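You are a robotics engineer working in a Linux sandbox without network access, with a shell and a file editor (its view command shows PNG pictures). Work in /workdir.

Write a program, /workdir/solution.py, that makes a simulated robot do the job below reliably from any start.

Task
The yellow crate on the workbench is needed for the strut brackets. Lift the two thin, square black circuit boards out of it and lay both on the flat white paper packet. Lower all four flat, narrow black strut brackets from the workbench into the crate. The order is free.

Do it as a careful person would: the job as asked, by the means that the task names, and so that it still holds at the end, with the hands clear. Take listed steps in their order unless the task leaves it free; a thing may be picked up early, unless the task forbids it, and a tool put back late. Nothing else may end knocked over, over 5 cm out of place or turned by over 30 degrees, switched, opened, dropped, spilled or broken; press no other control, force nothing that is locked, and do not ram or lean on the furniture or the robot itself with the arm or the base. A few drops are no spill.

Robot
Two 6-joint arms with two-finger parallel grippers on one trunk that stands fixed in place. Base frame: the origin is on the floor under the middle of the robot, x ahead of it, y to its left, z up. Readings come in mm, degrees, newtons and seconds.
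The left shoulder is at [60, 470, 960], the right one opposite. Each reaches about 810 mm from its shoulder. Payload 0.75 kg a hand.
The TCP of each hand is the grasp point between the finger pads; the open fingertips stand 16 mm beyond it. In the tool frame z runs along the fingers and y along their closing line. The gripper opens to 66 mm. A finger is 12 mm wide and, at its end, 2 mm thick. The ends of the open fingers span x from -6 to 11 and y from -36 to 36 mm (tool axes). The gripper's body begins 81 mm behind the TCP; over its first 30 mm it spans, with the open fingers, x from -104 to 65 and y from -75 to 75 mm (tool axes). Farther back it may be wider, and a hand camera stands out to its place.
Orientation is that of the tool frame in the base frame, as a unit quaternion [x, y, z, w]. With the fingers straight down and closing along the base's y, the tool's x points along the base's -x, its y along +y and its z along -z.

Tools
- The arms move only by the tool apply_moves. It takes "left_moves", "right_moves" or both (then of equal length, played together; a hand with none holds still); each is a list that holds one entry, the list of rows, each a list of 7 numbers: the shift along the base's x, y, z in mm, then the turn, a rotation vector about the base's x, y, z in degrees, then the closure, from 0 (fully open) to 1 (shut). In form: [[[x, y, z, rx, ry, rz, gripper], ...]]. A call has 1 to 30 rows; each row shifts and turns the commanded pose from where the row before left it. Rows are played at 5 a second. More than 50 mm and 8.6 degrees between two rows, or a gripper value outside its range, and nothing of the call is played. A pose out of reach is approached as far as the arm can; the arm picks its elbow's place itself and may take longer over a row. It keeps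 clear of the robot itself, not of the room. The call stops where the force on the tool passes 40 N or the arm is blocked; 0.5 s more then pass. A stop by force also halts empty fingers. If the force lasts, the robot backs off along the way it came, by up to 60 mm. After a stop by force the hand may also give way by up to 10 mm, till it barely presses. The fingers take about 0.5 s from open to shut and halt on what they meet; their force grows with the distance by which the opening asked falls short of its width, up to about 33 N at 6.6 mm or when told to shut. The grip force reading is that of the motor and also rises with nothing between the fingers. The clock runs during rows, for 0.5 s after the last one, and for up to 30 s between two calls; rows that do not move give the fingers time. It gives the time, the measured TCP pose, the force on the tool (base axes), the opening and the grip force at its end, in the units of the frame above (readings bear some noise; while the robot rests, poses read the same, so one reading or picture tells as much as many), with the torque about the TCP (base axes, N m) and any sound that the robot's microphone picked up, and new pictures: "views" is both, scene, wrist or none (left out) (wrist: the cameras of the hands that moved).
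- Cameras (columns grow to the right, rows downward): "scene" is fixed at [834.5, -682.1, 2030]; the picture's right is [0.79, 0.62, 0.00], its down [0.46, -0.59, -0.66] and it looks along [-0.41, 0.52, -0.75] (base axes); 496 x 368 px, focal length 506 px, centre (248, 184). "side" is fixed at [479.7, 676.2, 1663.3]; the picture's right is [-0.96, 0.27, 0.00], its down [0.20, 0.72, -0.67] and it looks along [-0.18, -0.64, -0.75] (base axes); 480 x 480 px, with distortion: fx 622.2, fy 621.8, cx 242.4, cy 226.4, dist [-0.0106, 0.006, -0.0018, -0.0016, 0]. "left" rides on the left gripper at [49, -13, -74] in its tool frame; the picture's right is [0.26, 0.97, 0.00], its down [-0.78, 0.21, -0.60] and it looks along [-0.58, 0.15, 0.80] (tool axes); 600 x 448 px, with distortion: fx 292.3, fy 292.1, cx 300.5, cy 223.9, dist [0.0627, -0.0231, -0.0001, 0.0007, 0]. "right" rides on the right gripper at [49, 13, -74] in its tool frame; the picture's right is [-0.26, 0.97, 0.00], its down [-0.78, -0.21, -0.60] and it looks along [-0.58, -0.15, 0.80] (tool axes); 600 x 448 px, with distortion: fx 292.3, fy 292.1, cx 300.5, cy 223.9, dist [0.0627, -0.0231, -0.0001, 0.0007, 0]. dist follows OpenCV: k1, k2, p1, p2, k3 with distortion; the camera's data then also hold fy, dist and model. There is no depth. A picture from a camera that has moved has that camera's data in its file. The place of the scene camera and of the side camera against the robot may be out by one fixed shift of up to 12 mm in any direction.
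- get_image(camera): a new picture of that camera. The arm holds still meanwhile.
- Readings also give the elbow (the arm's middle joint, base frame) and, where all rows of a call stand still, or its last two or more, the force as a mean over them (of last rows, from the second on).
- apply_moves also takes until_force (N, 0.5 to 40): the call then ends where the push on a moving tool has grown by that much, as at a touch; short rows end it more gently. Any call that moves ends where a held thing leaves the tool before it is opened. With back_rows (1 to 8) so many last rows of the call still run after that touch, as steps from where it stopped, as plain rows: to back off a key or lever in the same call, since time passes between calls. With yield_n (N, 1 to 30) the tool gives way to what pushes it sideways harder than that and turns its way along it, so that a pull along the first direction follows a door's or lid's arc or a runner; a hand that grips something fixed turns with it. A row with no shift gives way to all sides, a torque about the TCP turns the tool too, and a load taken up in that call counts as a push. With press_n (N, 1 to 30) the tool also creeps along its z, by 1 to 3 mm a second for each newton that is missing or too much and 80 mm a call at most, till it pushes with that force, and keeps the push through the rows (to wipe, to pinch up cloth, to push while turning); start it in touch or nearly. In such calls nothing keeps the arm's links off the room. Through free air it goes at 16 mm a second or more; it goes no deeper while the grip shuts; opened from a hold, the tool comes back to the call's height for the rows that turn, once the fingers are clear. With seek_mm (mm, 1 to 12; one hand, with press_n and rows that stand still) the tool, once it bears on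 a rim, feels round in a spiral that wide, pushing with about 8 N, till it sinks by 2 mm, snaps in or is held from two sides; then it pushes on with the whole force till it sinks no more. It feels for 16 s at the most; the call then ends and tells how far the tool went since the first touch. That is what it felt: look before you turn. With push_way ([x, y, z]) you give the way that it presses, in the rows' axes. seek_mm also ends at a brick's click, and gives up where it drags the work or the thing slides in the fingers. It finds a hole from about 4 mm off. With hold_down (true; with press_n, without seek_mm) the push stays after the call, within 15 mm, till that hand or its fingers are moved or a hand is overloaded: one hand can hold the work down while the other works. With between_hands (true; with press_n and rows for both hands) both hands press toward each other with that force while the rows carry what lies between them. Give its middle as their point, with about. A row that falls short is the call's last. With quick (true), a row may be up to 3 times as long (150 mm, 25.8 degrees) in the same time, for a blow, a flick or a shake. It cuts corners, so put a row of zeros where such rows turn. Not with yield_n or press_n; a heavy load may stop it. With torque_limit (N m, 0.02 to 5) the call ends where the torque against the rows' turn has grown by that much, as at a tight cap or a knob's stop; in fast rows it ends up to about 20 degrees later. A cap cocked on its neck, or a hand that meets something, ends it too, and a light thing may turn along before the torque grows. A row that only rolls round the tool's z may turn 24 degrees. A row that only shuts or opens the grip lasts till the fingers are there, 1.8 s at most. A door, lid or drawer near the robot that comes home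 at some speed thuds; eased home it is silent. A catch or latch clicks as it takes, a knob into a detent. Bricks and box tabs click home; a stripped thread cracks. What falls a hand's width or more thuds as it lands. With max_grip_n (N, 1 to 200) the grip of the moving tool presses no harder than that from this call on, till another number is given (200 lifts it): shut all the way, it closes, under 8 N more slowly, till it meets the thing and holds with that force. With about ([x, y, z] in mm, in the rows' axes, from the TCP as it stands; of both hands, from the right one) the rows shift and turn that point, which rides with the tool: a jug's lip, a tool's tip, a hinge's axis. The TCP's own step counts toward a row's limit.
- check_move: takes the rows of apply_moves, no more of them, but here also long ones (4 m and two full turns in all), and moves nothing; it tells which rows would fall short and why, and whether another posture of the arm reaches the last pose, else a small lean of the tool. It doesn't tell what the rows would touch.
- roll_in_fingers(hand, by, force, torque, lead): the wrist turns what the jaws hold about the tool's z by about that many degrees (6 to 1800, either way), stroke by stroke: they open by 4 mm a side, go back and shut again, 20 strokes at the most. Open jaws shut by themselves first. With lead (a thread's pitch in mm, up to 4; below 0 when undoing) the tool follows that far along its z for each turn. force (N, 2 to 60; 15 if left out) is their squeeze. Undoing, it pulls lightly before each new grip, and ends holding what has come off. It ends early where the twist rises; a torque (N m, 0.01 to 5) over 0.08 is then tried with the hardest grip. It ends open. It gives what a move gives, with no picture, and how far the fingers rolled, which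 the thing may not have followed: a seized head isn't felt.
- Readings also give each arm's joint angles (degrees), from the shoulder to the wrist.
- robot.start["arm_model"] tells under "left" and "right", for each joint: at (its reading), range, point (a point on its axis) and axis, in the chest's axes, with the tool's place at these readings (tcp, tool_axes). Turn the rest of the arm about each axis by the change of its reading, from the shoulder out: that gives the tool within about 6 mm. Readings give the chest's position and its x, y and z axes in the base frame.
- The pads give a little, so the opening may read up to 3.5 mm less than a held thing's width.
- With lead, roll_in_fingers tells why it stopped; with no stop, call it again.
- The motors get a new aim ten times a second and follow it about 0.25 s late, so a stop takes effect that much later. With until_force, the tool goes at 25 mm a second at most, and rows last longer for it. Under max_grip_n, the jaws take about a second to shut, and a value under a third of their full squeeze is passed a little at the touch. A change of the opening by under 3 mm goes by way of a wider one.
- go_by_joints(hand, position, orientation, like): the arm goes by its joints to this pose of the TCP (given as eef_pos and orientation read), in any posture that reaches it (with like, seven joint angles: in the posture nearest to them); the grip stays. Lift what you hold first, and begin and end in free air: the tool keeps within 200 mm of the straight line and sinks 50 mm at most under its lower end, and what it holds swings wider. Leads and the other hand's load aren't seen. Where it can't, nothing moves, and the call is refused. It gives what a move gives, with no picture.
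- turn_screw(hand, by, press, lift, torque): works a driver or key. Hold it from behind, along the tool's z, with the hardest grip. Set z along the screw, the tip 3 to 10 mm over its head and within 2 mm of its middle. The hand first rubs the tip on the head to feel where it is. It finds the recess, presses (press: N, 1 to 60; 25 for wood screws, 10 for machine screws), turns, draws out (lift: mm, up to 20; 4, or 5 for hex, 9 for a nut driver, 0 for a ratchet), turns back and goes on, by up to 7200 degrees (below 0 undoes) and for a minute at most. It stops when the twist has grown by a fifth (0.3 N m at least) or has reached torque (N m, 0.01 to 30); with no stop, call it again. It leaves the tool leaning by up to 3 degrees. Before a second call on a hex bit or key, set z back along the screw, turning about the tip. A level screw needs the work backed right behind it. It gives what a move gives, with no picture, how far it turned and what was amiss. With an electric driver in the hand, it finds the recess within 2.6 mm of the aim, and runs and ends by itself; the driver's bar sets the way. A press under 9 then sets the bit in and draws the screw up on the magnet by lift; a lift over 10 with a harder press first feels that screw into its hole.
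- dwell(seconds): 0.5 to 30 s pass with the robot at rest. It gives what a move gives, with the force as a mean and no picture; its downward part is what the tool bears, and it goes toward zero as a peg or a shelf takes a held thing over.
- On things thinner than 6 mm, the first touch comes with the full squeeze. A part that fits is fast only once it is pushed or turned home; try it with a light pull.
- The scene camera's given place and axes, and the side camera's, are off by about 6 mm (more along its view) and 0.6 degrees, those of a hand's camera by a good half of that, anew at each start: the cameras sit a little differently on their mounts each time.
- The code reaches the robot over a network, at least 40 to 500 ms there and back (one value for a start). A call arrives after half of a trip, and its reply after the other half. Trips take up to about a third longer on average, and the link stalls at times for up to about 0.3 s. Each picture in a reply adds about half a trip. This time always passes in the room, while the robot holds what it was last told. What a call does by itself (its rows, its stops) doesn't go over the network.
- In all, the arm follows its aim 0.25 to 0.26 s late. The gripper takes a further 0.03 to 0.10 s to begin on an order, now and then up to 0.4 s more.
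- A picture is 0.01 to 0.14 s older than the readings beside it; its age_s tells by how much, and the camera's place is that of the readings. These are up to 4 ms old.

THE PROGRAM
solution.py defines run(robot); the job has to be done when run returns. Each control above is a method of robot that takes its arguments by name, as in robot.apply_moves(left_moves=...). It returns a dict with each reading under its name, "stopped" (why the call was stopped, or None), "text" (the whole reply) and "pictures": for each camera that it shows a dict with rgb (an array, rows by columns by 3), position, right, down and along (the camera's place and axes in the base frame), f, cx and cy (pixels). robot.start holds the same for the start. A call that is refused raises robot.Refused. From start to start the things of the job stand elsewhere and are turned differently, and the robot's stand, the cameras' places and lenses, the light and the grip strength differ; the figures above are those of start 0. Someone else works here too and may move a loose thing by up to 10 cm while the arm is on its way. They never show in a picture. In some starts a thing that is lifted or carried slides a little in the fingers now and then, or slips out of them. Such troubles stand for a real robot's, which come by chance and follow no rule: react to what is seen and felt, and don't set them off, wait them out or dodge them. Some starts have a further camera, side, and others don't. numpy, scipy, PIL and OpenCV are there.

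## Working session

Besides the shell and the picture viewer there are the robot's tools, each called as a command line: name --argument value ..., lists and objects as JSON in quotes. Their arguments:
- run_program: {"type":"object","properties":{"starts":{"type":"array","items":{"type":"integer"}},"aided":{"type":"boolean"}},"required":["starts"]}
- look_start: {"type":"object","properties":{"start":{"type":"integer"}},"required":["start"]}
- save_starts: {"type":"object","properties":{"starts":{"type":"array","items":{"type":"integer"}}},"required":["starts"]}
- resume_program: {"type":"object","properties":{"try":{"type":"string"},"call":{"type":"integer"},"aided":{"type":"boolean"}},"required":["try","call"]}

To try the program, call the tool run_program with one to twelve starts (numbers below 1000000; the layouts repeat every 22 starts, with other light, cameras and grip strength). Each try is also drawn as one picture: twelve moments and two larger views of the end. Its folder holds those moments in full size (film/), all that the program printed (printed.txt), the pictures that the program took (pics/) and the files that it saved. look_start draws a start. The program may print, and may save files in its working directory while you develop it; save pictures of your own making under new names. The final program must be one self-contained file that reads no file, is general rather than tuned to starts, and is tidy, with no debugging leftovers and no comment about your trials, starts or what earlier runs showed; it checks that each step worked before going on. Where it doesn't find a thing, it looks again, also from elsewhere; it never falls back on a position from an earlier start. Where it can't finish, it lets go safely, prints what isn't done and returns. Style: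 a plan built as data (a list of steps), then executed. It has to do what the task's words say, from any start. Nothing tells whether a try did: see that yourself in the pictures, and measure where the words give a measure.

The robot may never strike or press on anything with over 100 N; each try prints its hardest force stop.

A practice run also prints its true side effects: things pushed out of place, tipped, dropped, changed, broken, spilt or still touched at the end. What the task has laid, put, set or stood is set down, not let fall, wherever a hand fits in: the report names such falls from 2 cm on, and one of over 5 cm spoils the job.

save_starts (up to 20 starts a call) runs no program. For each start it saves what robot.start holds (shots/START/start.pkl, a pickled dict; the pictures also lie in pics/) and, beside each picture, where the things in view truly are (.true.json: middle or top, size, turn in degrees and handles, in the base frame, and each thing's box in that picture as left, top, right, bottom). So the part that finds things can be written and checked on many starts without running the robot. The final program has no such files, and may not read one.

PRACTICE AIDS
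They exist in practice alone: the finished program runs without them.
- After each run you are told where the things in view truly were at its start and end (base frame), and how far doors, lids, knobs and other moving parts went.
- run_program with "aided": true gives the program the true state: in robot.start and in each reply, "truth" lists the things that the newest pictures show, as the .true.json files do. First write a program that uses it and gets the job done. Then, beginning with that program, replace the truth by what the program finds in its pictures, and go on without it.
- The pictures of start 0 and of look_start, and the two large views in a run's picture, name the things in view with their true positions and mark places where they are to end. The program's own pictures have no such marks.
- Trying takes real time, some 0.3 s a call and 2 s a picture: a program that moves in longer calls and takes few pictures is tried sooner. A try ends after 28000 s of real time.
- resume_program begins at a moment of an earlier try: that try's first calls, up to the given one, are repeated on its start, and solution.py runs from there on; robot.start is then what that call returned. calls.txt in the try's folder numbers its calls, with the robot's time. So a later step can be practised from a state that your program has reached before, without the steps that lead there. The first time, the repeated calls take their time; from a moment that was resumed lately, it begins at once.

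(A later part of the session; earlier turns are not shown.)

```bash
            return cv2.remap(layer, pixels, None, cv2.INTER_LINEAR)

        seen = sample(self.free) * (self.depth(points) > 20)
        if kind is CRATE:
            return sample(self.yellow), 1 - sample(self.yellow), seen
        seen = seen * ~self.behind_crate(points, world.crate)
        if kind is PACKET:
            return sample(self.white), sample(self.wood), seen
        in_crate = world.crate.known & (world.crate.margin(points) > 0)
        on_packet = world.packet.known & (world.packet.margin(points) > -10)
        around = np.maximum(sample(self.wood), sample(self.white) * on_packet)
        return (np.where(in_crate, sample(self.grey), sample(self.dark)),
                np.where(in_crate, 1 - sample(self.grey), around), seen)

    def stencils(self, kind, middle, yaw, size):
        """Weights for the inside of a thing and for a border round it, in the top view."""
        corners = (kind.corners - UP * kind.height / 2) @ turn(UP * yaw).T + middle
        rays = corners - self.eye
        shadow = self.eye + rays * ((middle[2] - self.eye[2]) / np.minimum(rays[:, 2:], -10))
        hull = cv2.convexHull((((shadow - middle)[:, :2] / kind.cell + size) * 16).astype(np.int32))
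        inside = np.zeros((2 * size + 1,) * 2, np.uint8)
        cv2.fillConvexPoly(inside, hull, 255, cv2.LINE_AA, 4)
        gap = cv2.distanceTransform((inside < 192).astype(np.uint8), cv2.DIST_L2, 3)
        border = ramp(gap, 0.0, 3.0) * ramp(gap, 7.0, 4.0)
        inside = (inside >= 192).astype(np.float32)
        return inside / max(inside.sum(), 1), border / max(border.sum(), 1)

    def search(self, kind, world, xy, radius, yaws, count=1, pull=0.0):
        """The best matches for a kind near a point. With pull, a match pays for its distance
        from that point and from the middle one of the yaws."""
        middle = np.r_[xy, BENCH_Z + (kind.height / 2 if kind is CRATE else 5.5)]
        size = int((np.linalg.norm(kind.half) + kind.height) / kind.cell) + 8
        reach = int(radius / kind.cell)
        steps = np.arange(-reach - size, reach + size + 1) * kind.cell
        points = np.dstack([grid(steps, steps), np.zeros((len(steps),) * 2)]) + middle
        like, around, seen = self.top_view(kind, points, world)
        if (like * seen).sum() * kind.cell ** 2 < 100:
            like, seen = like[:, :], seen * (radius < 40)
        layers = [((2 * layer - 1) * seen).astype(np.float32) for layer in (like, around)]
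        stencils = [self.stencils(kind, middle, yaw, size) for yaw in yaws]
        fits = np.array([sum(cv2.matchTemplate(layer, stencil, cv2.TM_CCORR)
                             for layer, stencil in zip(layers, pair)) for pair in stencils]) / 2
        places = points[size:-size, size:-size, :2]
        off_yaw = np.abs(wrap(np.asarray(yaws) - yaws[len(yaws) // 2], 180))
        scores = fits - pull * (np.linalg.norm(places - xy, axis=-1) + off_yaw[:, None, None])
        matches = []
        for _ in range(count):
            best = k, row, column = np.unravel_index(scores.argmax(), scores.shape)
            patch = seen[row:row + 2 * size + 1, column:column + 2 * size + 1]
            in_view = (patch * sum(stencils[k])).sum() / 2
            matches.append(Match(np.r_[places[row, column], yaws[k]],
                                 fits[best] / max(in_view, 0.05), in_view))
            offsets = (places - places[row, column]) @ turn(UP * yaws[k])[:2, :2]
            scores[:, (np.abs(offsets) < kind.half + 2).all(axis=-1)] = -9
        return matches

    def edge_pixels(self, points, directions, inward, contrast, reach):
        """Where the edges through these points really lie in the picture: which were found,
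        their pixels, and their outward normals."""
        pixels = self.project(points)
        tangents = self.project(points + 1e-3 * directions) - pixels
        tangents /= np.linalg.norm(tangents, axis=1, keepdims=True) + 1e-12
        normals = tangents[:, ::-1] * [-1, 1]
        normals *= -np.sign(((self.project(points + 1e-3 * inward) - pixels) * normals)
                            .sum(axis=1, keepdims=True))
        steps = np.arange(-reach - 1.5, reach + 1.6, 0.5)
        probes = pixels[:, None] + normals[:, None] * steps[:, None]
        layer = cv2.GaussianBlur(self.rgb @ np.float32(contrast), (0, 0), 0.8)

        def sample(image, at):
            return map_coordinates(image, [at[..., 1], at[..., 0]], order=1)

        profile = sum(sample(layer, probes + k * tangents[:, None]) for k in (-1, 0, 1)) / 3
        free = sample(self.free, probes) > 0.99
        fall = (profile[:, :-4] - profile[:, 4:]) * (free[:, :-4] & free[:, 4:])
        steps = steps[2:-2]
        peak = (fall * np.exp(-0.5 * (steps / reach) ** 2)).argmax(axis=1).clip(1, len(steps) - 2)
        before, top, after = (fall[np.arange(len(peak)), peak + k] for k in (-1, 0, 1))
        found = ((top > 0.04 * self.level) & (np.minimum(before, after) > 0)
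                 & (top > np.maximum(before, after) - 1) & (self.depth(points) > 20))
        bend = np.minimum(before - 2 * top + after, -1e-3)
        offsets = steps[peak] + 0.5 * np.clip(0.5 * (before - after) / bend, -1, 1)
        return found, pixels + normals * offsets[:, None], normals

    def outline_of(self, thing, reach):
        """Points of a thing's silhouette in its own frame, with the pixels and normals found."""
        corners = thing.to_world(thing.kind.corners)
        drop = np.maximum(self.eye[2] - corners[:, 2:], 1.0)
        flat = ((corners[:, :2] - self.eye[:2]) / drop).astype(np.float32)
        hull = corners[cv2.convexHull(flat, returnPoints=False)[:, 0]]
        spacing = 4 * np.linalg.norm(corners.mean(axis=0) - self.eye) / self.focal[0]
        points = along_outline(hull, spacing)
        directions = np.roll(points, -1, axis=0) - np.roll(points, 1, axis=0)
        straight = np.linalg.norm(directions, axis=1) > 1.85 * spacing
        crate = thing.world.crate
        if thing is not crate:
            straight &= ~self.behind_crate(points, crate)
        contrast = (YELLOWER if thing.kind is CRATE else BLUER if thing.kind is PACKET
                    else GREYER if thing.lies_on(crate) else DARKER)
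        found, pixels, normals = self.edge_pixels(points, directions, corners.mean(axis=0) - points,
                                                  contrast, reach)
        found &= straight
        return thing.to_local(points[found]), pixels[found], normals[found]

    def misfit(self, points, pixels, normals):
        """By how many pixels the edges found lie off, and how that changes as the points move."""
        expected = self.project(points)
        slopes = [((self.project(points + 0.01 * axis) - expected) * normals).sum(axis=1) / 0.01
                  for axis in np.eye(3)]
        return ((pixels - expected) * normals).sum(axis=1), np.stack(slopes, axis=1)

    def eye_from_fingertips(self, opening):
        """With the view placed in the hand's frame: where the camera really sits, or None."""
        points, directions, inward = fingertip_edges(opening)
        normals = self.edge_pixels(points, directions, inward, DARKER, 2)[2]
        shifts = np.stack(np.meshgrid(*[np.arange(-10, 10.1, 0.8)] * 3), axis=-1).reshape(-1, 3)
        pixels = self.project(points - shifts[:, None])
        light = cv2.GaussianBlur(self.rgb[..., 1], (0, 0), 1.0)
        outside, inside = (cv2.remap(light, (pixels + k * normals).astype(np.float32), None,
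                                     cv2.INTER_LINEAR) for k in (2, -2))
        self.eye = self.eye + shifts[np.sqrt(np.maximum(outside - inside, 0)).sum(axis=1).argmax()]
        for reach in (4, 3, 2, 2):
            found, pixels, normals = self.edge_pixels(points, directions, inward, DARKER, reach)
            errors, slopes = self.misfit(points, pixels, normals)
            weights = found / (1 + errors ** 2)
            self.eye = self.eye - np.linalg.solve((slopes.T * weights) @ slopes + np.eye(3),
                                                  (slopes.T * weights) @ errors)
        return self.eye if (found & (np.abs(errors) < 1)).reshape(6, -1).mean(axis=1).min() > 0.5 else None


class World:
    """A Kalman estimate of the places of the things and of each arm's pose error.

    An arm's error is six joint offsets, an offset in height, and a small remainder (a shift
    and a turn of the hand) that changes with the posture.
    """

    ARM_SPREAD = np.array([1.5, 1.5, 2, 3, 3, 3, 4, 1.5, 1.5, 1.2, 0.4, 0.4, 0.4])
    GOOD, FAIR = 0.62, 0.45

    def __init__(self):
        kinds = [kind for kind in KINDS for _ in range(kind.count)]
        self.things = [Thing(self, kind, slice(3 * k, 3 * k + 3)) for k, kind in enumerate(kinds)]
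        self.crate, self.packet = self.things[:2]
        first, size = 3 * len(kinds), len(self.ARM_SPREAD)
        self.arm_slots = {"left": slice(first, first + size),
                          "right": slice(first + size, first + 2 * size)}
        self.mean = np.zeros(first + 2 * size)
        self.spread = np.diag(np.r_[np.ones(first), self.ARM_SPREAD, self.ARM_SPREAD] ** 2)

    def all(self, kind):
        return [thing for thing in self.things if thing.kind is kind]

    def ground(self, xy):
        """The height of what a part would rest on there."""
        for thing, height in ((self.crate, CRATE_FLOOR), (self.packet, PACKET.height)):
            if thing.known and thing.margin(xy) > 0:
                return BENCH_Z + height
        return BENCH_Z

    def put(self, thing, place):
        """Start a thing's estimate afresh."""
        self.mean[thing.slot] = place
        self.spread[thing.slot, :] = self.spread[:, thing.slot] = 0
        self.spread[thing.slot, thing.slot] = np.diag([20.0, 20.0, 10.0]) ** 2
        thing.known = True

    def trust_position(self, slot, effect):
        """Take in that an arm's errors, whatever they do to the turn, shift the hand but little."""
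        block = self.spread[slot, slot]
        block -= block @ effect.T @ np.linalg.solve(
            effect @ block @ effect.T + np.diag([8.0, 8.0, 8.0]) ** 2, effect @ block)

    def let_drift(self, slot, travel):
        """Allow for nudged things, and for the part of an arm's error that follows its posture."""
        keep = np.ones(len(self.mean))
        remainder = slice(slot.stop - 6, slot.stop)
        keep[remainder] = np.exp(-(travel + 0.5) / 30)
        noise = np.zeros(len(self.mean))
        noise[:3 * len(self.things)] = np.tile([1.5, 1.5, 1.0], len(self.things)) ** 2
        noise[remainder] = (1 - keep[remainder] ** 2) * self.ARM_SPREAD[-6:] ** 2
        self.mean *= keep
        self.spread = self.spread * np.outer(keep, keep) + np.diag(noise)

    def follow(self, view, thing):
        """Check a thing at its known place; return where it is seen, or None."""
        offsets = np.arange(-4, 5) * (4.0 if thing.kind.cell < 2 else 2.0)
        yaws = thing.place[2] + offsets
        if thing.kind is BRACKET:
            yaws = np.r_[yaws[::2] + 180, yaws, yaws[::2] + 180]
        match = view.search(thing.kind, self, thing.xy, 12 * thing.kind.cell, yaws, pull=0.002)[0]
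        if match.in_view > 0.2 and match.quality > (self.GOOD if match.in_view > 0.5 else 0.8):
            if abs(match.place[2] - thing.place[2]) > 90:
                self.put(thing, match.place)
            return match.place
        inside = grid(*[np.linspace(-0.6, 0.6, 9) * half for half in thing.kind.half])
        points = thing.to_world(np.dstack([inside, np.full((9, 9), thing.kind.height / 2)]))
        like, _, seen = view.top_view(thing.kind, points, self)
        heaped = thing.kind is BRACKET and thing.lies_on(self.crate)
        if seen.mean() > 0.6 and (not heaped or (like * seen).sum() < 0.3 * seen.sum()):
            thing.known = False
        return None

    def candidates(self, view, kind, xy, radius):
        """Things of a kind that a view shows and that are not accounted for."""
        if kind is CRATE:
            steps = np.arange(-radius, radius, 5.0)
            points = np.dstack([grid(steps, steps) + xy, np.full((len(steps),) * 2, RIM_Z - 35)])
            like, _, seen = view.top_view(kind, points, self)
            xy = points[..., :2].reshape(-1, 2)[cv2.blur(like * seen, (25, 25)).argmax()]
            radius = 70
        yaws = np.arange(0, kind.symmetry, 7.5 if kind is BRACKET else 5.0)
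        taken = [thing for thing in self.things if thing.known and thing.kind in (BOARD, BRACKET)]
        return [match for match in view.search(kind, self, xy, radius, yaws, kind.count + 2)
                if match.quality > self.GOOD and match.in_view > (0.5 if kind is CRATE else 0.7)
                and (kind in (CRATE, PACKET)
                     or all(thing.margin(match.place) < -2 for thing in taken))]

    def discover(self, view, kind, xy, radius, ignore=None):
        """Look for the things of a kind whose places are not known; return those found."""
        missing = [thing for thing in self.all(kind) if not thing.known and thing is not ignore]
        found = []
        for match in self.candidates(view, kind, xy, radius)[:len(missing)] if missing else []:
            thing = min(missing, key=lambda thing: np.linalg.norm(thing.xy - match.place[:2]))
            self.put(thing, match.place)
            missing.remove(thing)
            found.append(thing)
        return found

    def observe(self, view, arm):
        """Bring the estimate up to date from a picture of an arm's hand camera."""
        prior, seen = self.mean.copy(), []
        tip, axes = arm.hand()
        ahead = (tip + axes[:, 2] * (BENCH_Z - tip[2]) / axes[2, 2])[:2]
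        for kind in KINDS:
            for thing in self.all(kind):
                place = self.follow(view, thing) if thing.known else None
                if place is not None:
                    prior[thing.slot], self.mean[thing.slot] = thing.place, place
                    seen.append(thing)
            for thing in self.discover(view, kind, ahead, 90 + (tip[2] - BENCH_Z) * 0.7, arm.held):
                prior[thing.slot] = thing.place
                seen.append(thing)
        for thing in self.things:
            thing.in_sight = thing in seen
        self.fit_outlines(view, arm, prior, [thing for thing in seen if not
                                             (thing.kind is BRACKET and thing.lies_on(self.crate))])

    def fit_outlines(self, view, arm, prior, things):
        """The Kalman update, iterated: lay the things' silhouettes onto the picture's edges."""
        known = np.linalg.inv(self.spread)
        information = known
        for reach in (12, 8, 5, 3, 3):
            outlines = [view.outline_of(thing, reach) for thing in things]
            for _ in range(2):
                information, pull = known.copy(), known @ (prior - self.mean)
                tip, effect = arm.hand()[0], arm.error_effect()
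                for thing, (local, pixels, normals) in zip(things, outlines):
                    points = thing.to_world(local)
                    errors, slopes = view.misfit(points, pixels, normals)
                    rows = np.zeros((len(points), len(self.mean)))
                    about_thing = np.cross(points - [*thing.xy, 0], slopes)[:, 2]
                    rows[:, thing.slot] = np.c_[slopes[:, :2], np.radians(about_thing)]
                    about_tip = np.radians(np.cross(points - tip, slopes))
                    rows[:, arm.slot] = -np.c_[slopes, about_tip] @ effect
                    weighted = rows.T / (1 + (4 * errors / reach) ** 2)
                    information += weighted @ rows
                    pull += weighted @ errors
                self.mean += np.linalg.solve(information, pull)
                arm.place_camera(view)
        self.spread = np.linalg.inv(information)

EOF
cat > c_arm.py <<'EOF'

# --------------------------------------------------------------------------------------- arm

class Arm:
    """One arm: its kinematics, its soft joints and its hand camera."""

    # A moving joint trails its command by about this much; the shoulder also sags.
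    FRICTION = np.array([0.14, 1.0, 0.3, 0.1, 0.12, 0.1])
    SAG = np.array([0.0, -0.4, -0.4, 0.0, 0.2, 0.0])
    FULL_STRETCH = 6.0       # stay this far short of the straight arm

    def __init__(self, robot, side, world):
        self.robot, self.side, self.world = robot, side, world
        self.slot = world.arm_slots[side]
        start = robot.start
        model = start["arm_model"][side]
        real = [k for k, axis in enumerate(model["axis"]) if any(axis)]
        chest = np.array(start["chest position"])
        self.model_joints = np.array(model["at"])[real]
        self.limits = np.array(model["range"])[real]
        self.pivots = np.array(model["point"])[real] + chest
        self.spindles = np.array(model["axis"])[real]
        self.spindles /= np.linalg.norm(self.spindles, axis=1, keepdims=True)
        self.model_axes = Rotation.from_matrix(np.array(model["tool_axes"]).T).as_matrix()
        self.model_tip = np.array(model["tcp"]) + chest + self.model_axes @ TIP
        self.shoulder, elbow, wrist = self.pivots[[1, 2, 4]]
        self.upper_arm = np.linalg.norm(elbow - self.shoulder)
        self.forearm = np.linalg.norm(wrist - elbow)
        self.hand_length = np.linalg.norm(self.model_tip - wrist)
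        self.longest = self.upper_arm + self.forearm - self.FULL_STRETCH

        self.joints = self.model_joints
        self.read(start)
        self.restart_command()
        self.closure = 1 - self.opening / FULL_OPENING
        self.held, self.held_points = None, None
        tip, axes = self.chain(self.joints)[:2]
        camera = View(start["pictures"][side])
        self.eye, self.eye_axes = (camera.eye - tip) @ axes, axes.T @ camera.axes
        self.eye_checked = False
        self.joints_at_look = self.joints
        world.trust_position(self.slot, self.error_effect()[:3])

    # ---- kinematics

    def chain(self, joints):
        """Fingertip, tool axes, Jacobian and joint places for joint angles."""
        turns = turn(self.spindles * (joints - self.model_joints)[:, None])
        rotation, shift, spindles, pivots = np.eye(3), np.zeros(3), [], []
        for spindle, pivot, step in zip(self.spindles, self.pivots, turns):
            spindles.append(rotation @ spindle)
            pivots.append(rotation @ pivot + shift)
            shift, rotation = shift + rotation @ (pivot - step @ pivot), rotation @ step
        tip, spindles, pivots = rotation @ self.model_tip + shift, np.array(spindles), np.array(pivots)
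        jacobian = np.vstack([np.radians(np.cross(spindles, tip - pivots)).T, spindles.T])
        return tip, rotation @ self.model_axes, jacobian, pivots

    def solve(self, tip, axes, joints):
        for _ in range(60):
            at, turned, jacobian, _ = self.chain(joints)
            error = np.r_[tip - at, turn_of(axes @ turned.T)]
            if np.abs(error).max() < 0.01:
                break
            step = np.linalg.solve(jacobian.T @ jacobian + 1e-3 * np.eye(6), jacobian.T @ error)
            joints = joints + step * min(1, 10 / np.abs(step).max())
        return joints

    def hand(self):
        """Where the fingertips really are, and the tool's axes."""
        error = self.world.mean[self.slot]
        tip, axes = self.chain(self.joints + error[:6])[:2]
        return tip + UP * error[6] + error[7:10], turn(error[10:]) @ axes

    def error_effect(self):
        """How the hand shifts and turns with each part of the arm's error."""
        jacobian = self.chain(self.joints + self.world.mean[self.slot][:6])[2]
        return np.c_[jacobian, np.r_[UP, 0, 0, 0], np.eye(6)]

    def bearing(self, xy):
        offset = np.asarray(xy)[..., :2] - self.shoulder[:2]
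        return np.degrees(np.arctan2(offset[..., 1], offset[..., 0]))

    @property
    def pose(self):
        tip, axes = self.hand()
        yaw, pitch, roll = Rotation.from_matrix(axes @ FINGERS_DOWN).as_euler("ZYX", degrees=True)
        return np.r_[tip, self.bearing(tip) + wrap(yaw - self.bearing(tip)), -pitch, roll]

    def posture(self, poses):
        """For hand poses: the wrist's distance from the shoulder, and the bend of the wrist."""
        fingers = axes_of(poses)[..., 2]
        wrist = poses[..., :3] - self.hand_length * fingers
        span = wrist - self.shoulder
        stretch = np.linalg.norm(span, axis=-1)
        cosine = (self.forearm ** 2 + stretch ** 2 - self.upper_arm ** 2) / (2 * self.forearm * stretch)
        rise = np.arcsin(span[..., 2] / stretch) - np.arccos(np.clip(cosine, -1, 1))
        outward = (heading(self.bearing(wrist)) * fingers[..., :2]).sum(axis=-1)
        return stretch, np.degrees(np.arccos(np.cos(rise) * outward + np.sin(rise) * fingers[..., 2]))

    def strain(self, poses):
        """A cost that grows as hand poses near the arm's limits; over 10 they are out of reach."""
        stretch, bend = self.posture(poses)
        twist = np.abs(poses[..., 3] - self.bearing(poses))
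        return sum(np.maximum(excess, 0) ** 2 for excess in (
            (stretch - self.longest + 35) / 20, (stretch - self.longest + 7) / 2,
            (bend - self.limits[4, 1] + 12) / 2, (twist - 145) / 4))

    def joints_for(self, pose, near):
        """The joint readings that put the hand at a pose, tilted outward if it must be."""
        error = self.world.mean[self.slot]
        tip, axes = pose[:3], axes_of(pose)
        across = np.r_[heading(self.bearing(tip) - 90), 0]
        for _ in range(200):
            if np.linalg.norm(tip - self.hand_length * axes[:, 2] - self.shoulder) < self.longest + 1:
                break
            axes = turn(0.25 * across) @ axes
        else:
            raise Setback("a place is out of the arm's reach")
        joints = self.solve(tip - UP * error[6] - error[7:10], turn(-error[10:]) @ axes,
                            near + error[:6]) - error[:6]
        return np.clip(joints, self.limits[:, 0] + 2, self.limits[:, 1] - 2)

    # ---- motion

    def read(self, reply):
        self.axes = Rotation.from_quat(reply[self.side + "_orientation"]).as_matrix()
        self.tcp = np.array(reply[self.side + "_eef_pos"])
        near = np.delete(reply[self.side + "_joint angles"], 2)
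        self.joints = self.solve(self.tcp + self.axes @ TIP, self.axes, near)
        self.opening = reply[self.side + "_opening"]

    def restart_command(self):
        """The robot's commanded pose is the measured one."""
        self.command = self.tcp, self.axes
        self.lead, self.sag = np.zeros(6), self.SAG.copy()

    def send(self, aims, rest=1):
        """Play rows through commanded joint angles; raise if the robot cuts them short."""
        rows = []
        for aim in aims:
            tip, axes = self.chain(aim)[:2]
            tcp = tip - axes @ TIP
            step = np.r_[tcp - self.command[0], turn_of(axes @ self.command[1].T)]
            parts = int(max(np.linalg.norm(step[:3]) / 45, np.linalg.norm(step[3:]) / 8)) + 1
            rows += [[*(step / parts).tolist(), self.closure]] * parts
            self.command = tcp, axes
        rows += [[0.0] * 6 + [self.closure]] * rest
        for first in range(0, len(rows), 30):
            reply = self.robot.apply_moves(**{self.side + "_moves": [rows[first:first + 30]]},
                                           views="none")
            self.read(reply)
            if reply["stopped"] or "out of reach" in reply["text"]:
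                self.restart_command()
                raise Setback(reply["stopped"] or "a place is out of the arm's reach")

    def move(self, *poses, step=20.0, learn=True):
        """Go along straight lines through hand poses. Each joint's command leads by the
        friction that the joint has to overcome in the direction in which it moves."""
        here, joints, moved_from, aims = self.pose, self.joints, self.joints.copy(), []
        direction = np.zeros(6)
        for pose in poses:
            change = pose - here
            count = int(max(np.linalg.norm(change[:3]) / step, np.linalg.norm(change[3:]) / 6)) + 1
            for share in np.arange(1, count + 1) / count:
                joints = self.joints_for(here + share * change, joints)
                moving = np.abs(joints - moved_from) > 0.08
                direction[moving] = np.sign(joints - moved_from)[moving]
                moved_from[moving] = joints[moving]
                self.lead = np.where(direction != 0, self.sag + direction * self.FRICTION, self.lead)
                aims.append(joints + self.lead)
            here = pose
        self.send(aims)
        self.aim = aims[-1]
        if learn:
            self.sag += 0.8 * np.clip(joints - self.joints, -1, 1) * (direction != 0)
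            self.lead = self.aim - self.joints

    def offset_from(self, pose):
        """How far the hand is from a pose: along the fingers' width, along the closing line,
        in height, and in yaw, lean and roll."""
        offset = self.pose - pose
        return np.r_[offset[:2] @ turn(UP * pose[3])[:2, :2], offset[2], wrap(offset[3:])]

    def settle(self, pose, tolerance, tries=4):
        """Correct the hand's pose until it is within a tolerance; tell whether it is."""
        for _ in range(tries):
            if (np.abs(self.offset_from(pose)) < tolerance).all():
                return True
            self.move(pose, step=10)
        return bool((np.abs(self.offset_from(pose)) < tolerance).all())

    def touch_down(self, pose, beyond=14.0):
        """Lower the hand to a pose, and on, until it no longer sinks; return how high over
        that pose it stopped. It is left pressing lightly."""
        height = self.pose[2] - pose[2]
        aim_height, stalled, aims = height, 0.0, [self.aim]
        start = self.joints_for(pose + np.r_[UP * height, 0, 0, 0], self.joints)
        start_aim = start + self.lead
        while stalled < 3.5:
            if aim_height < -beyond:
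                raise Setback("the hand met nothing where it should touch")
            step = float(np.clip(height - 3, 2.5, 6))
            aim_height -= step
            joints = self.joints_for(pose + np.r_[UP * aim_height, 0, 0, 0], self.joints)
            aims.append(start_aim + joints - start)
            self.send(aims[-1:])
            sunk, height = height - (self.pose[2] - pose[2]), self.pose[2] - pose[2]
            stalled = stalled + step - sunk if sunk < 0.55 * step else 0.0
        self.aim = aims[-1]
        self.lead = self.aim - self.joints
        return height

    def set_opening(self, opening, rest=3):
        self.closure = float(np.clip(1 - opening / FULL_OPENING, 0, 1))
        self.send([], rest)

    # ---- sight

    def place_camera(self, view):
        tip, axes = self.hand()
        view.eye, view.axes = tip + axes @ self.eye, axes @ self.eye_axes

    def look(self):
        """Take a picture with the hand camera and update the world from it."""
        view = View(self.robot.get_image(camera=self.side)["pictures"][self.side])
        view.eye, view.axes = self.eye, self.eye_axes
        if not self.eye_checked and self.held is None:
            eye = view.eye_from_fingertips(self.opening)
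            if eye is not None:
                self.eye, self.eye_checked = eye, True
            view.eye = self.eye
        for side in (-1, 1):
            view.blank_out(finger_hull(side, self.opening, 1.5 if self.eye_checked else 6, 72))
        if self.held is not None:
            slack = np.array([[x, y, 0] for x in (-10, 10) for y in (-4, 4)])
            view.blank_out((self.held_points[:, None] + slack).reshape(-1, 3))
        self.world.let_drift(self.slot, np.linalg.norm(self.joints - self.joints_at_look))
        self.joints_at_look = self.joints
        self.place_camera(view)
        self.world.observe(view, self)
        return view

    def blank_out_in(self, view):
        """Hide this arm in the view of a fixed camera."""
        tip, axes, _, pivots = self.chain(self.joints)
        cube = np.array([[x, y, z] for x in (-1, 1) for y in (-1, 1) for z in (-1, 1)])
        bodies = [finger_hull(side, self.opening, 12) @ axes.T + tip for side in (-1, 1)]
        bodies += [np.where(cube < 0, np.subtract(low, 12), np.add(high, 12)) @ axes.T + tip
                   for low, high in HAND_BOXES]
        bodies += [np.concatenate([pivots[a] + 40 * cube, pivots[b] + 40 * cube])
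                   for a, b in ((1, 2), (2, 4), (4, 5))]
        for body in bodies:
            if view.depth(body).min() > 20:
                view.blank_out(body)

EOF
cd ..; cat > mk.py <<'EOF'
import glob,sys
core=''.join(open(f).read() for f in sorted(glob.glob('/workdir/src/[a-y]_*.py')))
core=core.rstrip('\n')+'\n'
open('/workdir/core.py','w').write(core)
if len(sys.argv)>1:
    open('/workdir/solution.py','w').write(core+(open('/workdir/src/'+sys.argv[1]+'.py').read() if sys.argv[1]!='final' else ''))
EOF
python3 mk.py; cat > t1.py <<'EOF'
import pickle,time,sys
from core import *
from truths import things
np.set_printoptions(precision=1,suppress=True,linewidth=200)
NAMES={'yellow crate':CRATE,'white packet':PACKET,'square sensor board':BOARD,'strut bracket':BRACKET}
class R: pass
def errs(w,T,only=None):
    out=[]
    for t in w.things:
        if not t.known or (only and not only(t)): out.append('-');continue
        c=[x for x in T if NAMES.get(x['name']) is t.kind]
        if not c: out.append('?');continue
        x=min(c,key=lambda x:np.linalg.norm(x['centre'][:2]-t.xy))
        e=t.xy-x['centre'][:2];a=wrap(t.place[2]-x['yaw']-(0 if t.kind is BRACKET else 90),t.kind.symmetry)
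        out.append('%.0f,%.0f,%.0f'%(*e,a))
    return ' '.join(o.ljust(11) for o in out)
if __name__=='__main__':
  for s in range(40):
    st=pickle.load(open(f'shots/{s}/start.pkl','rb'));r=R();r.start=st
    for cam in('scene','side'):
        t0=time.time();w=World();arms=[Arm(r,h,w) for h in('left','right')]
        v=View(st['pictures'][cam])
        for a in arms: a.blank_out_in(v)
        w.discover(v,CRATE,np.array([450,0]),600)
        if w.crate.known:
            for k in KINDS[1:]: w.discover(v,k,w.crate.xy,400 if k is PACKET else 280)
        print(s,cam.ljust(5),errs(w,things(s)),'%.1fs'%(time.time()-t0))
EOF
python3 t1.py
```

```text
0 scene 4,18,0      9,13,-2     -           -           8,12,-6     8,12,-0     -           -           2.2s
0 side  -3,-4,0     0,-1,-2     -1,-5,15    -           -1,-3,2     -1,-3,-0    0,-2,-2     0,-2,-4     2.0s
1 scene -1,8,5      1,10,-2     -2,7,0      -           1,11,2      0,11,-0     0,10,-2     -           1.8s
1 side  -7,-4,0     -1,-6,-2    -4,-5,0     -           -3,-5,-0    -4,-5,2     -2,-5,-2    -3,-5,4     1.8s
2 scene -23,-5,0    -16,-3,-1   -           -           -14,-3,2    -15,-2,-0   -16,-3,-4   -           2.2s
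2 side  -13,8,0     -6,6,-1     -11,10,0    -           -8,5,2      -7,4,-0     -7,6,-2     -8,4,-4     2.4s
3 scene -19,8,5     -           -17,12,5    -           -20,9,-0    -23,7,-2    -19,8,-4    -19,8,2     2.2s
3 side  -8,3,0      -1,2,1      -7,3,0      -           -4,2,2      -3,1,-0     -3,2,-2     -3,1,-4     1.6s
4 scene -12,14,0    -10,8,-2    -14,15,0    -16,16,0    -11,10,-2   -11,10,-0   -12,10,2    -12,10,-4   2.1s
4 side  1,-11,0     3,-11,-2    -           -           1,-10,-0    1,-10,-2    0,-10,4     1,-11,2     2.1s
5 scene -5,11,0     -1,8,1      -           -           -1,10,2     0,10,-0     1,10,-2     -1,10,-4    1.8s
5 side  -2,8,0      0,3,1       -3,7,0      -           -3,4,2      -2,4,-2     -1,3,-0     -2,2,4      1.9s
6 scene -6,2,0      -4,-2,-2    -7,1,0      -6,2,0      -5,-2,6     -4,-2,7     -           -           1.8s
6 side  0,-6,0      0,0,-2      -           -           0,-1,-0     0,-1,4      -1,-2,2     0,-1,-2     1.7s
7 scene -20,-33,0   -9,-31,2    -           -           -5,19,-94   -12,-35,-0  -14,-36,-4  -10,10,-0   1.8s
7 side  -7,8,0      2,4,2       -3,5,0      -           1,3,2       0,4,-2      1,2,-0      0,2,-4      2.2s
8 scene -3,-4,-5    -1,-4,2     -1,-6,0     -           1,-6,-0     1,-5,-2     1,-6,2      -           1.9s
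8 side  -10,-12,0   -6,-12,2    -12,-15,0   -           -8,-13,2    -7,-13,-0   -           -           1.9s
9 scene -2,-1,5     0,-1,0      -           -           0,-4,-0     -1,-2,-2    -1,-4,2     -           2.0s
9 side  -12,-6,0    -4,-8,0     -           -           -5,-7,2     -5,-8,-0    -6,-8,-4    -6,-7,-2    2.3s
10 scene 11,10,0     9,0,1       -           -           9,5,-2      9,3,-0      8,5,-6      7,4,4       2.4s
10 side  2,3,0       -           5,7,0       -           1,2,-0      -2,0,-2     0,1,-4      1,2,2       2.2s
11 scene 1,-5,-5     0,-1,-2     -1,-8,0     1,-3,0      2,-1,-0     1,-2,2      1,-1,6      2,-2,4      1.8s
11 side  4,13,0      5,9,-2      -           -           5,9,-2      5,8,-0      4,9,2       6,9,4       1.8s
12 scene -5,6,0      -3,2,-2     -6,6,0      -4,7,0      -4,2,-2     -4,2,-6     -4,3,-0     -           1.9s
12 side  -8,-11,-5   -8,-11,-2   -           -           -9,-11,-0   -9,-10,4    -9,-11,-2   -9,-12,2    2.4s
13 scene 1,-7,5      0,-10,-2    -           -           1,-8,-0     0,-8,-2     0,-8,-6     -           2.1s
13 side  -18,2,0     -9,-3,-2    -           -           -12,-2,-0   -14,-1,2    -14,-2,-4   -13,0,-2    2.3s
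14 scene -5,2,5      -6,0,2      -           -           -6,1,-2     -5,0,-0     -5,0,-6     -           2.4s
14 side  -6,-3,0     1,-1,2      -           -           1,-1,2      1,-1,-0     -1,-2,-2    0,-2,-4     2.3s
15 scene 14,16,0     -           13,17,0     -           11,13,-0    10,13,-2    10,12,-4    10,12,2     2.2s
15 side  -20,3,0     -12,0,2     -           -           -15,0,-0    -16,1,2     -16,-1,-4   -15,2,-2    1.8s
16 scene -25,12,0    -13,4,-2    -           -           -19,6,2     -16,4,-0    -19,3,-4    -17,7,-2    1.8s
16 side  0,7,0       0,5,-2      -           -           1,4,-0      0,5,-2      0,4,-6      0,3,4       1.6s
17 scene -6,-14,0    0,-10,2     -7,-15,0    -           -2,-12,2    -1,-13,-0   -           -           1.9s
17 side  4,-1,0      2,-5,-3     3,-1,0      3,-1,0      3,-4,-2     3,-4,-0     1,-3,2      2,-4,-4     2.1s
18 scene -6,6,0      -3,7,-3     -4,6,0      -           -2,8,2      -3,9,-4     -3,8,-0     -4,7,-2     2.1s
18 side  -8,-1,0     -7,-4,2     -9,0,0      -9,1,0      -7,-3,-2    -9,-3,2     -7,-4,-0    -8,-5,4     1.9s
19 scene -13,7,0     -1,-1,-1    -           -           -5,1,2      -3,-1,-0    -5,-1,-4    -4,2,-2     2.3s
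19 side  6,21,0      8,13,-1     -           -           5,14,2      7,13,-0     6,14,6      6,12,4      2.4s
20 scene 2,-1,0      8,2,-1      -           -           10,1,2      8,2,-0      -           -           2.5s
20 side  3,-3,5      3,-6,-1     -           -           2,-4,-2     3,-5,-0     2,-5,-6     2,-5,4      2.7s
21 scene -11,-4,0    -5,-6,-1    -10,-4,0    -           -9,-4,2     -7,-4,-2    -7,-4,-0    -8,-5,-4    2.9s
21 side  -14,-10,-5  -14,-8,-1   -           -           -14,-6,-0   -15,-8,-2   -15,-8,4    -           3.1s
22 scene -7,8,0      -2,7,-2     -           -           -2,7,-2     -2,7,-0     -2,7,-6     -           2.7s
22 side  -2,-1,0     -1,-8,3     -           -           -1,-5,2     -1,-5,-0    -1,-6,-2    -           2.4s
23 scene -13,6,0     -3,4,-2     -9,5,0      -           -5,3,-0     -5,3,-2     -6,3,2      -5,2,4      2.3s
23 side  -2,5,5      -2,1,-2     -           -           -3,3,-2     -3,2,-0     -2,2,-6     -           2.3s
24 scene -4,-16,0    1,-14,-1    -           -           4,-14,2     2,-13,-0    2,-13,-2    -           2.4s
24 side  -12,2,0     -7,2,-1     -9,1,0      -           -9,2,2      -7,1,-0     -7,2,-2     -8,1,-4     2.3s
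25 scene -8,12,0     -3,7,1      -           -           -4,8,-2     -2,6,-0     -3,6,-6     -3,6,4      2.4s
25 side  3,6,0       -           -           -           0,4,2       -3,2,-2     -           -           2.5s
26 scene -14,11,0    -10,7,-2    -           -           -12,7,6     -12,5,-0    -13,7,-6    -           2.5s
26 side  -3,-1,0     3,-1,-2     2,0,0       -           2,0,2       3,0,-2      3,-1,-0     3,-1,-4     2.6s
27 scene -9,8,0      -1,1,1      -6,3,0      -           -2,3,-0     -3,3,2      -2,4,-2     -3,3,4      2.7s
27 side  -3,-4,0     -1,1,1      -           -           -2,2,-0     -2,1,-2     -3,1,4      -3,0,2      2.8s
28 scene -24,7,0     -12,5,-2    -21,6,0     -           -15,3,2     -14,4,-2    -14,3,-0    -15,3,-4    2.1s
28 side  -14,-19,0   -4,-15,-2   -           -           -6,-19,2    -7,-17,-0   -8,-18,-2   -           2.0s
29 scene -22,4,0     -13,4,2     -           -           -14,4,2     -14,4,-0    -15,3,-2    -15,4,-4    2.2s
29 side  -10,8,5     -7,4,2      -11,10,0    -15,10,0    -9,5,-2     -9,4,-0     -10,5,2     -9,4,4      2.1s
30 scene -6,0,0      -2,-4,-3    -2,-1,5     -           -1,-1,2     -2,-1,-0    -3,-1,-4    -1,-1,-2    2.2s
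30 side  4,4,0       4,0,2       -           -           2,1,2       3,1,-0      3,1,-2      3,2,4       2.4s
31 scene 6,0,0       4,-2,0      7,-2,0      -           6,-1,-2     5,-1,-0     -           -           2.2s
31 side  1,2,0       -1,6,0      -           -           -1,7,-0     -1,8,4      -1,6,-6     -1,7,-2     2.3s
32 scene -14,-16,0   -8,-12,1    -           -           -9,-12,-0   -8,-13,2    -9,-12,-4   -9,-13,-2   2.5s
32 side  -13,-1,0    -5,-3,1     -10,-1,0    -           -8,-2,2     -6,-2,-0    -6,-2,-2    -6,-3,-4    2.6s
33 scene -2,2,0      5,2,-1      -           -           4,2,-2      6,1,-0      5,1,2       5,2,-4      2.5s
33 side  -12,-1,0    -5,-1,-1    -8,-2,0     -           -7,0,2      -7,0,-0     -7,-1,-2    -8,0,-4     2.4s
34 scene -1,-8,0     5,-10,-2    -           -           5,-11,-0    5,-9,-2     4,-11,2     5,-11,-4    2.4s
34 side  -11,-10,0   -1,-8,-2    -           -           -1,-8,2     -           -           -           2.5s
35 scene 3,-3,0      6,-2,-2     -           -           5,-1,-0     5,-2,-2     5,-2,2      5,-1,4      2.5s
35 side  1,4,0       4,-3,-2     1,5,0       -2,5,0      3,0,-2      3,-1,-0     2,0,2       3,0,4       2.4s
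36 scene -5,16,0     0,10,2      -           -           -1,11,-2    0,9,-0      -2,10,2     0,10,4      2.3s
36 side  -8,-15,0    -5,-13,2    -           -           -6,-13,-0   -6,-13,-2   -7,-14,4    -6,-14,2    2.4s
37 scene -10,1,0     -6,0,2      -12,0,0     -           -8,-1,-0    -9,-1,-4    -9,0,2      -7,1,-2     2.6s
37 side  -8,2,0      -6,-1,2     -12,1,0     -           -6,-1,-2    -6,-1,-0    -8,-1,2     -7,-1,4     2.6s
38 scene -1,16,0     7,8,-2      -           -           5,9,-2      6,8,-0      5,7,4       5,9,-6      2.4s
38 side  -14,-1,5    -12,-3,3    -           -           -13,-4,-0   -13,-2,-2   -13,-4,-6   -13,-4,4    2.2s
39 scene 6,-4,0      10,-8,-3    -           -           10,-6,-0    9,-6,-2     10,-7,2     9,-6,-4     2.4s
39 side  0,-4,0      6,-2,2      2,-4,0      -           6,-3,2      6,-2,-0     6,-2,-4     5,-3,-2     2.7s
```

```bash
cd /workdir && ls && cat mk.py && cat src/a_geometry.py
```

```text
__pycache__
an1.py
an2.py
an3.py
an4.py
an4b.py
an5.py
an6.py
core.py
dev.py
fitdev.py
kin.py
mk.py
pics
runs
sheet.py
shots
solution.py
src
start0
t1.py
truths.py
v
import glob,sys
core=''.join(open(f).read() for f in sorted(glob.glob('/workdir/src/[a-y]_*.py')))
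core=core.rstrip('\n')+'\n'
open('/workdir/core.py','w').write(core)
if len(sys.argv)>1:
    open('/workdir/solution.py','w').write(core+(open('/workdir/src/'+sys.argv[1]+'.py').read() if sys.argv[1]!='final' else ''))
"""Lay the crate's two circuit boards on the paper packet, then lower the four brackets into it.

The fixed cameras tell roughly where things are. The hand camera then fits the known outlines of
the things, which gives their places against the fingers and also the arm's own pose error.
Lengths are in mm, angles in degrees. A hand pose is (x, y, z, yaw, lean, roll) of the middle of
the fingertips; lean turns about the closing line, so that both tips stay at one height.
"""
from dataclasses import dataclass
from typing import Callable, NamedTuple

import cv2
import numpy as np
from scipy.ndimage import map_coordinates
from scipy.spatial.transform import Rotation

# ---------------------------------------------------------------------------------- geometry

BENCH_Z = 900.0
UP = np.array([0.0, 0.0, 1.0])
FINGERS_DOWN = np.diag([-1.0, 1.0, -1.0])


class Setback(Exception):
    """A step did not work this time; it may be tried again."""


def turn(rotation_vector):
    return Rotation.from_rotvec(rotation_vector, degrees=True).as_matrix()


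def turn_of(matrix):
    return Rotation.from_matrix(matrix).as_rotvec(degrees=True)


def wrap(angle, period=360.0):
    return (angle + period / 2) % period - period / 2


def heading(yaw):
    return np.stack([np.cos(np.radians(yaw)), np.sin(np.radians(yaw))], axis=-1)


def ramp(value, zero, one):
    return np.clip((value - zero) / (one - zero), 0.0, 1.0)


def axes_of(pose):
    """The tool's axes (as columns) for one hand pose or many."""
    angles = np.asarray(pose)[..., 3:] * [1, -1, 1]
    return Rotation.from_euler("ZYX", angles, degrees=True).as_matrix() @ FINGERS_DOWN


def rounded_outline(length, width, radius, narrow_width=None):
    """Corner points of a rounded rectangle; its end at -x may be narrower."""
    corners = []
    for quarter, (sx, sy) in enumerate([(1, 1), (-1, 1), (-1, -1), (1, -1)]):
        across = narrow_width if narrow_width and sx < 0 else width
        arc = radius * heading(90 * quarter + np.linspace(0, 90, 5 if radius else 1))
        corners.append(arc + [sx * (length / 2 - radius), sy * (across / 2 - radius)])
    return np.concatenate(corners)


def along_outline(outline, spacing):
    """Evenly spaced points on a closed outline."""
    closed = np.vstack([outline, outline[:1]])
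    run = np.r_[0, np.cumsum(np.linalg.norm(np.diff(closed, axis=0), axis=1))]
    at = np.arange(0, run[-1], spacing)
    return np.stack([np.interp(at, run, column) for column in closed.T], axis=1)


def at_heights(outline, *heights):
    return np.concatenate([np.c_[outline, np.full(len(outline), z)] for z in heights])


def grid(xs, ys):
    return np.stack(np.meshgrid(xs, ys), axis=-1)


# ------------------------------------------------------------------------------------ things

@dataclass(eq=False)
class Kind:
    name: str
    count: int
    outline: np.ndarray
    height: float
    symmetry: float          # the smallest turn that maps the outline onto itself
    cell: float              # size of a cell of the top view in which it is searched

    @property
    def half(self):
        return self.outline.max(axis=0)

    @property
    def corners(self):
        return at_heights(self.outline, 0.0, self.height)


CRATE = Kind("crate", 1, rounded_outline(139.8, 109.6, 11), 70.0, 180, 2.0)
PACKET = Kind("packet", 1, rounded_outline(129.6, 99.7, 0), 4.7, 180, 2.0)
BOARD = Kind("board", 2, rounded_outline(40, 40, 0), 1.5, 90, 1.0)
BRACKET = Kind("bracket", 4, rounded_outline(56, 16.4, 4.9, 10.5), 8.5, 360, 1.0)
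KINDS = (CRATE, PACKET, BOARD, BRACKET)
CRATE_INSIDE = CRATE.half - 3.0
CRATE_FLOOR = 4.7
RIM_Z = BENCH_Z + CRATE.height


class Thing:
    """One thing of the job. Its place (x, y, yaw) is a part of the world's estimate."""

    def __init__(self, world, kind, slot):
        self.world, self.kind, self.slot = world, kind, slot
        self.known = False       # its place is known
        self.in_sight = False    # the newest hand picture showed it

    @property
    def place(self):
        return self.world.mean[self.slot]

    @property
    def xy(self):
        return self.place[:2].copy()

    @property
    def base(self):
        return BENCH_Z if self.kind in (CRATE, PACKET) else self.world.ground(self.xy)

    def to_world(self, points):
        return points @ turn(UP * self.place[2]).T + [*self.xy, self.base]

    def to_local(self, points):
        return (points - [*self.xy, self.base]) @ turn(UP * self.place[2])

    def margin(self, xy):
        """How far points lie inside its outline; below zero outside."""
        local = (np.asarray(xy)[..., :2] - self.xy) @ turn(UP * self.place[2])[:2, :2]
        return (self.kind.half - np.abs(local)).min(axis=-1)

    def lies_on(self, other, margin=0.0):
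        corners = self.to_world(self.kind.corners)
        return self.known and other.known and other.margin(corners).min() > margin


# -------------------------------------------------------------------------------------- hand

TIP = np.array([2.8, 0.0, 16.0])     # middle of the fingertips in the tool frame
FULL_OPENING = 66.0
FINGER_LENGTH = 97.0
# A finger's section at distances from its tip: its two sides, and its back beyond the opening.
FINGER_DEPTHS = (0.0, 48.0, 60.0, 72.0, FINGER_LENGTH)
FINGER_LOW_X = (-4.8, -22.6, -27.0, -31.5, -31.5)
FINGER_HIGH_X = (4.8, 21.0, 25.0, 25.0, 25.0)
FINGER_BACK = (2.5, 24.0, 24.0, 24.0, 24.0)
HAND_BOXES = (((-32, -75, -200), (28, 75, -FINGER_LENGTH)),      # slide rail
              ((25, -28, -112), (67, 28, -84)),                  # camera
              ((-120, -30, -170), (-30, 30, -116)))              # mount opposite the camera


def finger_hull(side, opening, margin, length=FINGER_LENGTH):
    """Corner points of one finger in the hand's frame, grown by a margin."""
    points = []
    for depth in (-margin, *[d for d in FINGER_DEPTHS[1:] if d < length], length):
        low, high, back = (np.interp(depth, FINGER_DEPTHS, profile)
                           for profile in (FINGER_LOW_X, FINGER_HIGH_X, FINGER_BACK))
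        points += [(x, side * (opening / 2 + y), -depth)
                   for x in (low - margin, high + margin) for y in (-margin, back + margin)]
    return np.array(points)


def fingertip_edges(opening):
    """Points on the outline of both fingertips as the hand camera sees them, each with the
    direction of its edge and a direction into the finger."""
    points, directions, inward = [], [], []
    for side in (-1, 1):
        mirror = np.array([1, side, 1])
        for start, direction, steps in (((4.8, 0, 0), (-1, 0, 0), np.linspace(1.5, 8, 10)),
                                        ((4.8, 3.3, 0), (0.2, 0.45, -1), np.linspace(2, 22, 10)),
                                        ((-4.7, 0, 0), (-0.37, 0.1, -1), np.linspace(2, 22, 10))):
            line = np.array(start) + steps[:, None] * direction
            points.append((line + [0, opening / 2, 0]) * mirror)
            directions.append(np.tile(direction * mirror, (len(steps), 1)))
            inward.append((np.array([0, 3, -14]) - line) * mirror)
    return tuple(np.concatenate(part).astype(float) for part in (points, directions, inward))


def hand_distance(points, opening):
    """Distance of points, given in the hand's frame, from the hand and the gap of its jaws."""
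    x, across, depth = points[..., 0], np.abs(points[..., 1]), -points[..., 2]
    distance = np.maximum.reduce([np.interp(depth, FINGER_DEPTHS, FINGER_LOW_X) - x,
                                  x - np.interp(depth, FINGER_DEPTHS, FINGER_HIGH_X),
                                  across - opening / 2 - np.interp(depth, FINGER_DEPTHS, FINGER_BACK),
                                  -depth])
    for low, high in HAND_BOXES:
        distance = np.minimum(distance, np.maximum(low - points, points - high).max(axis=-1))
    return distance
```

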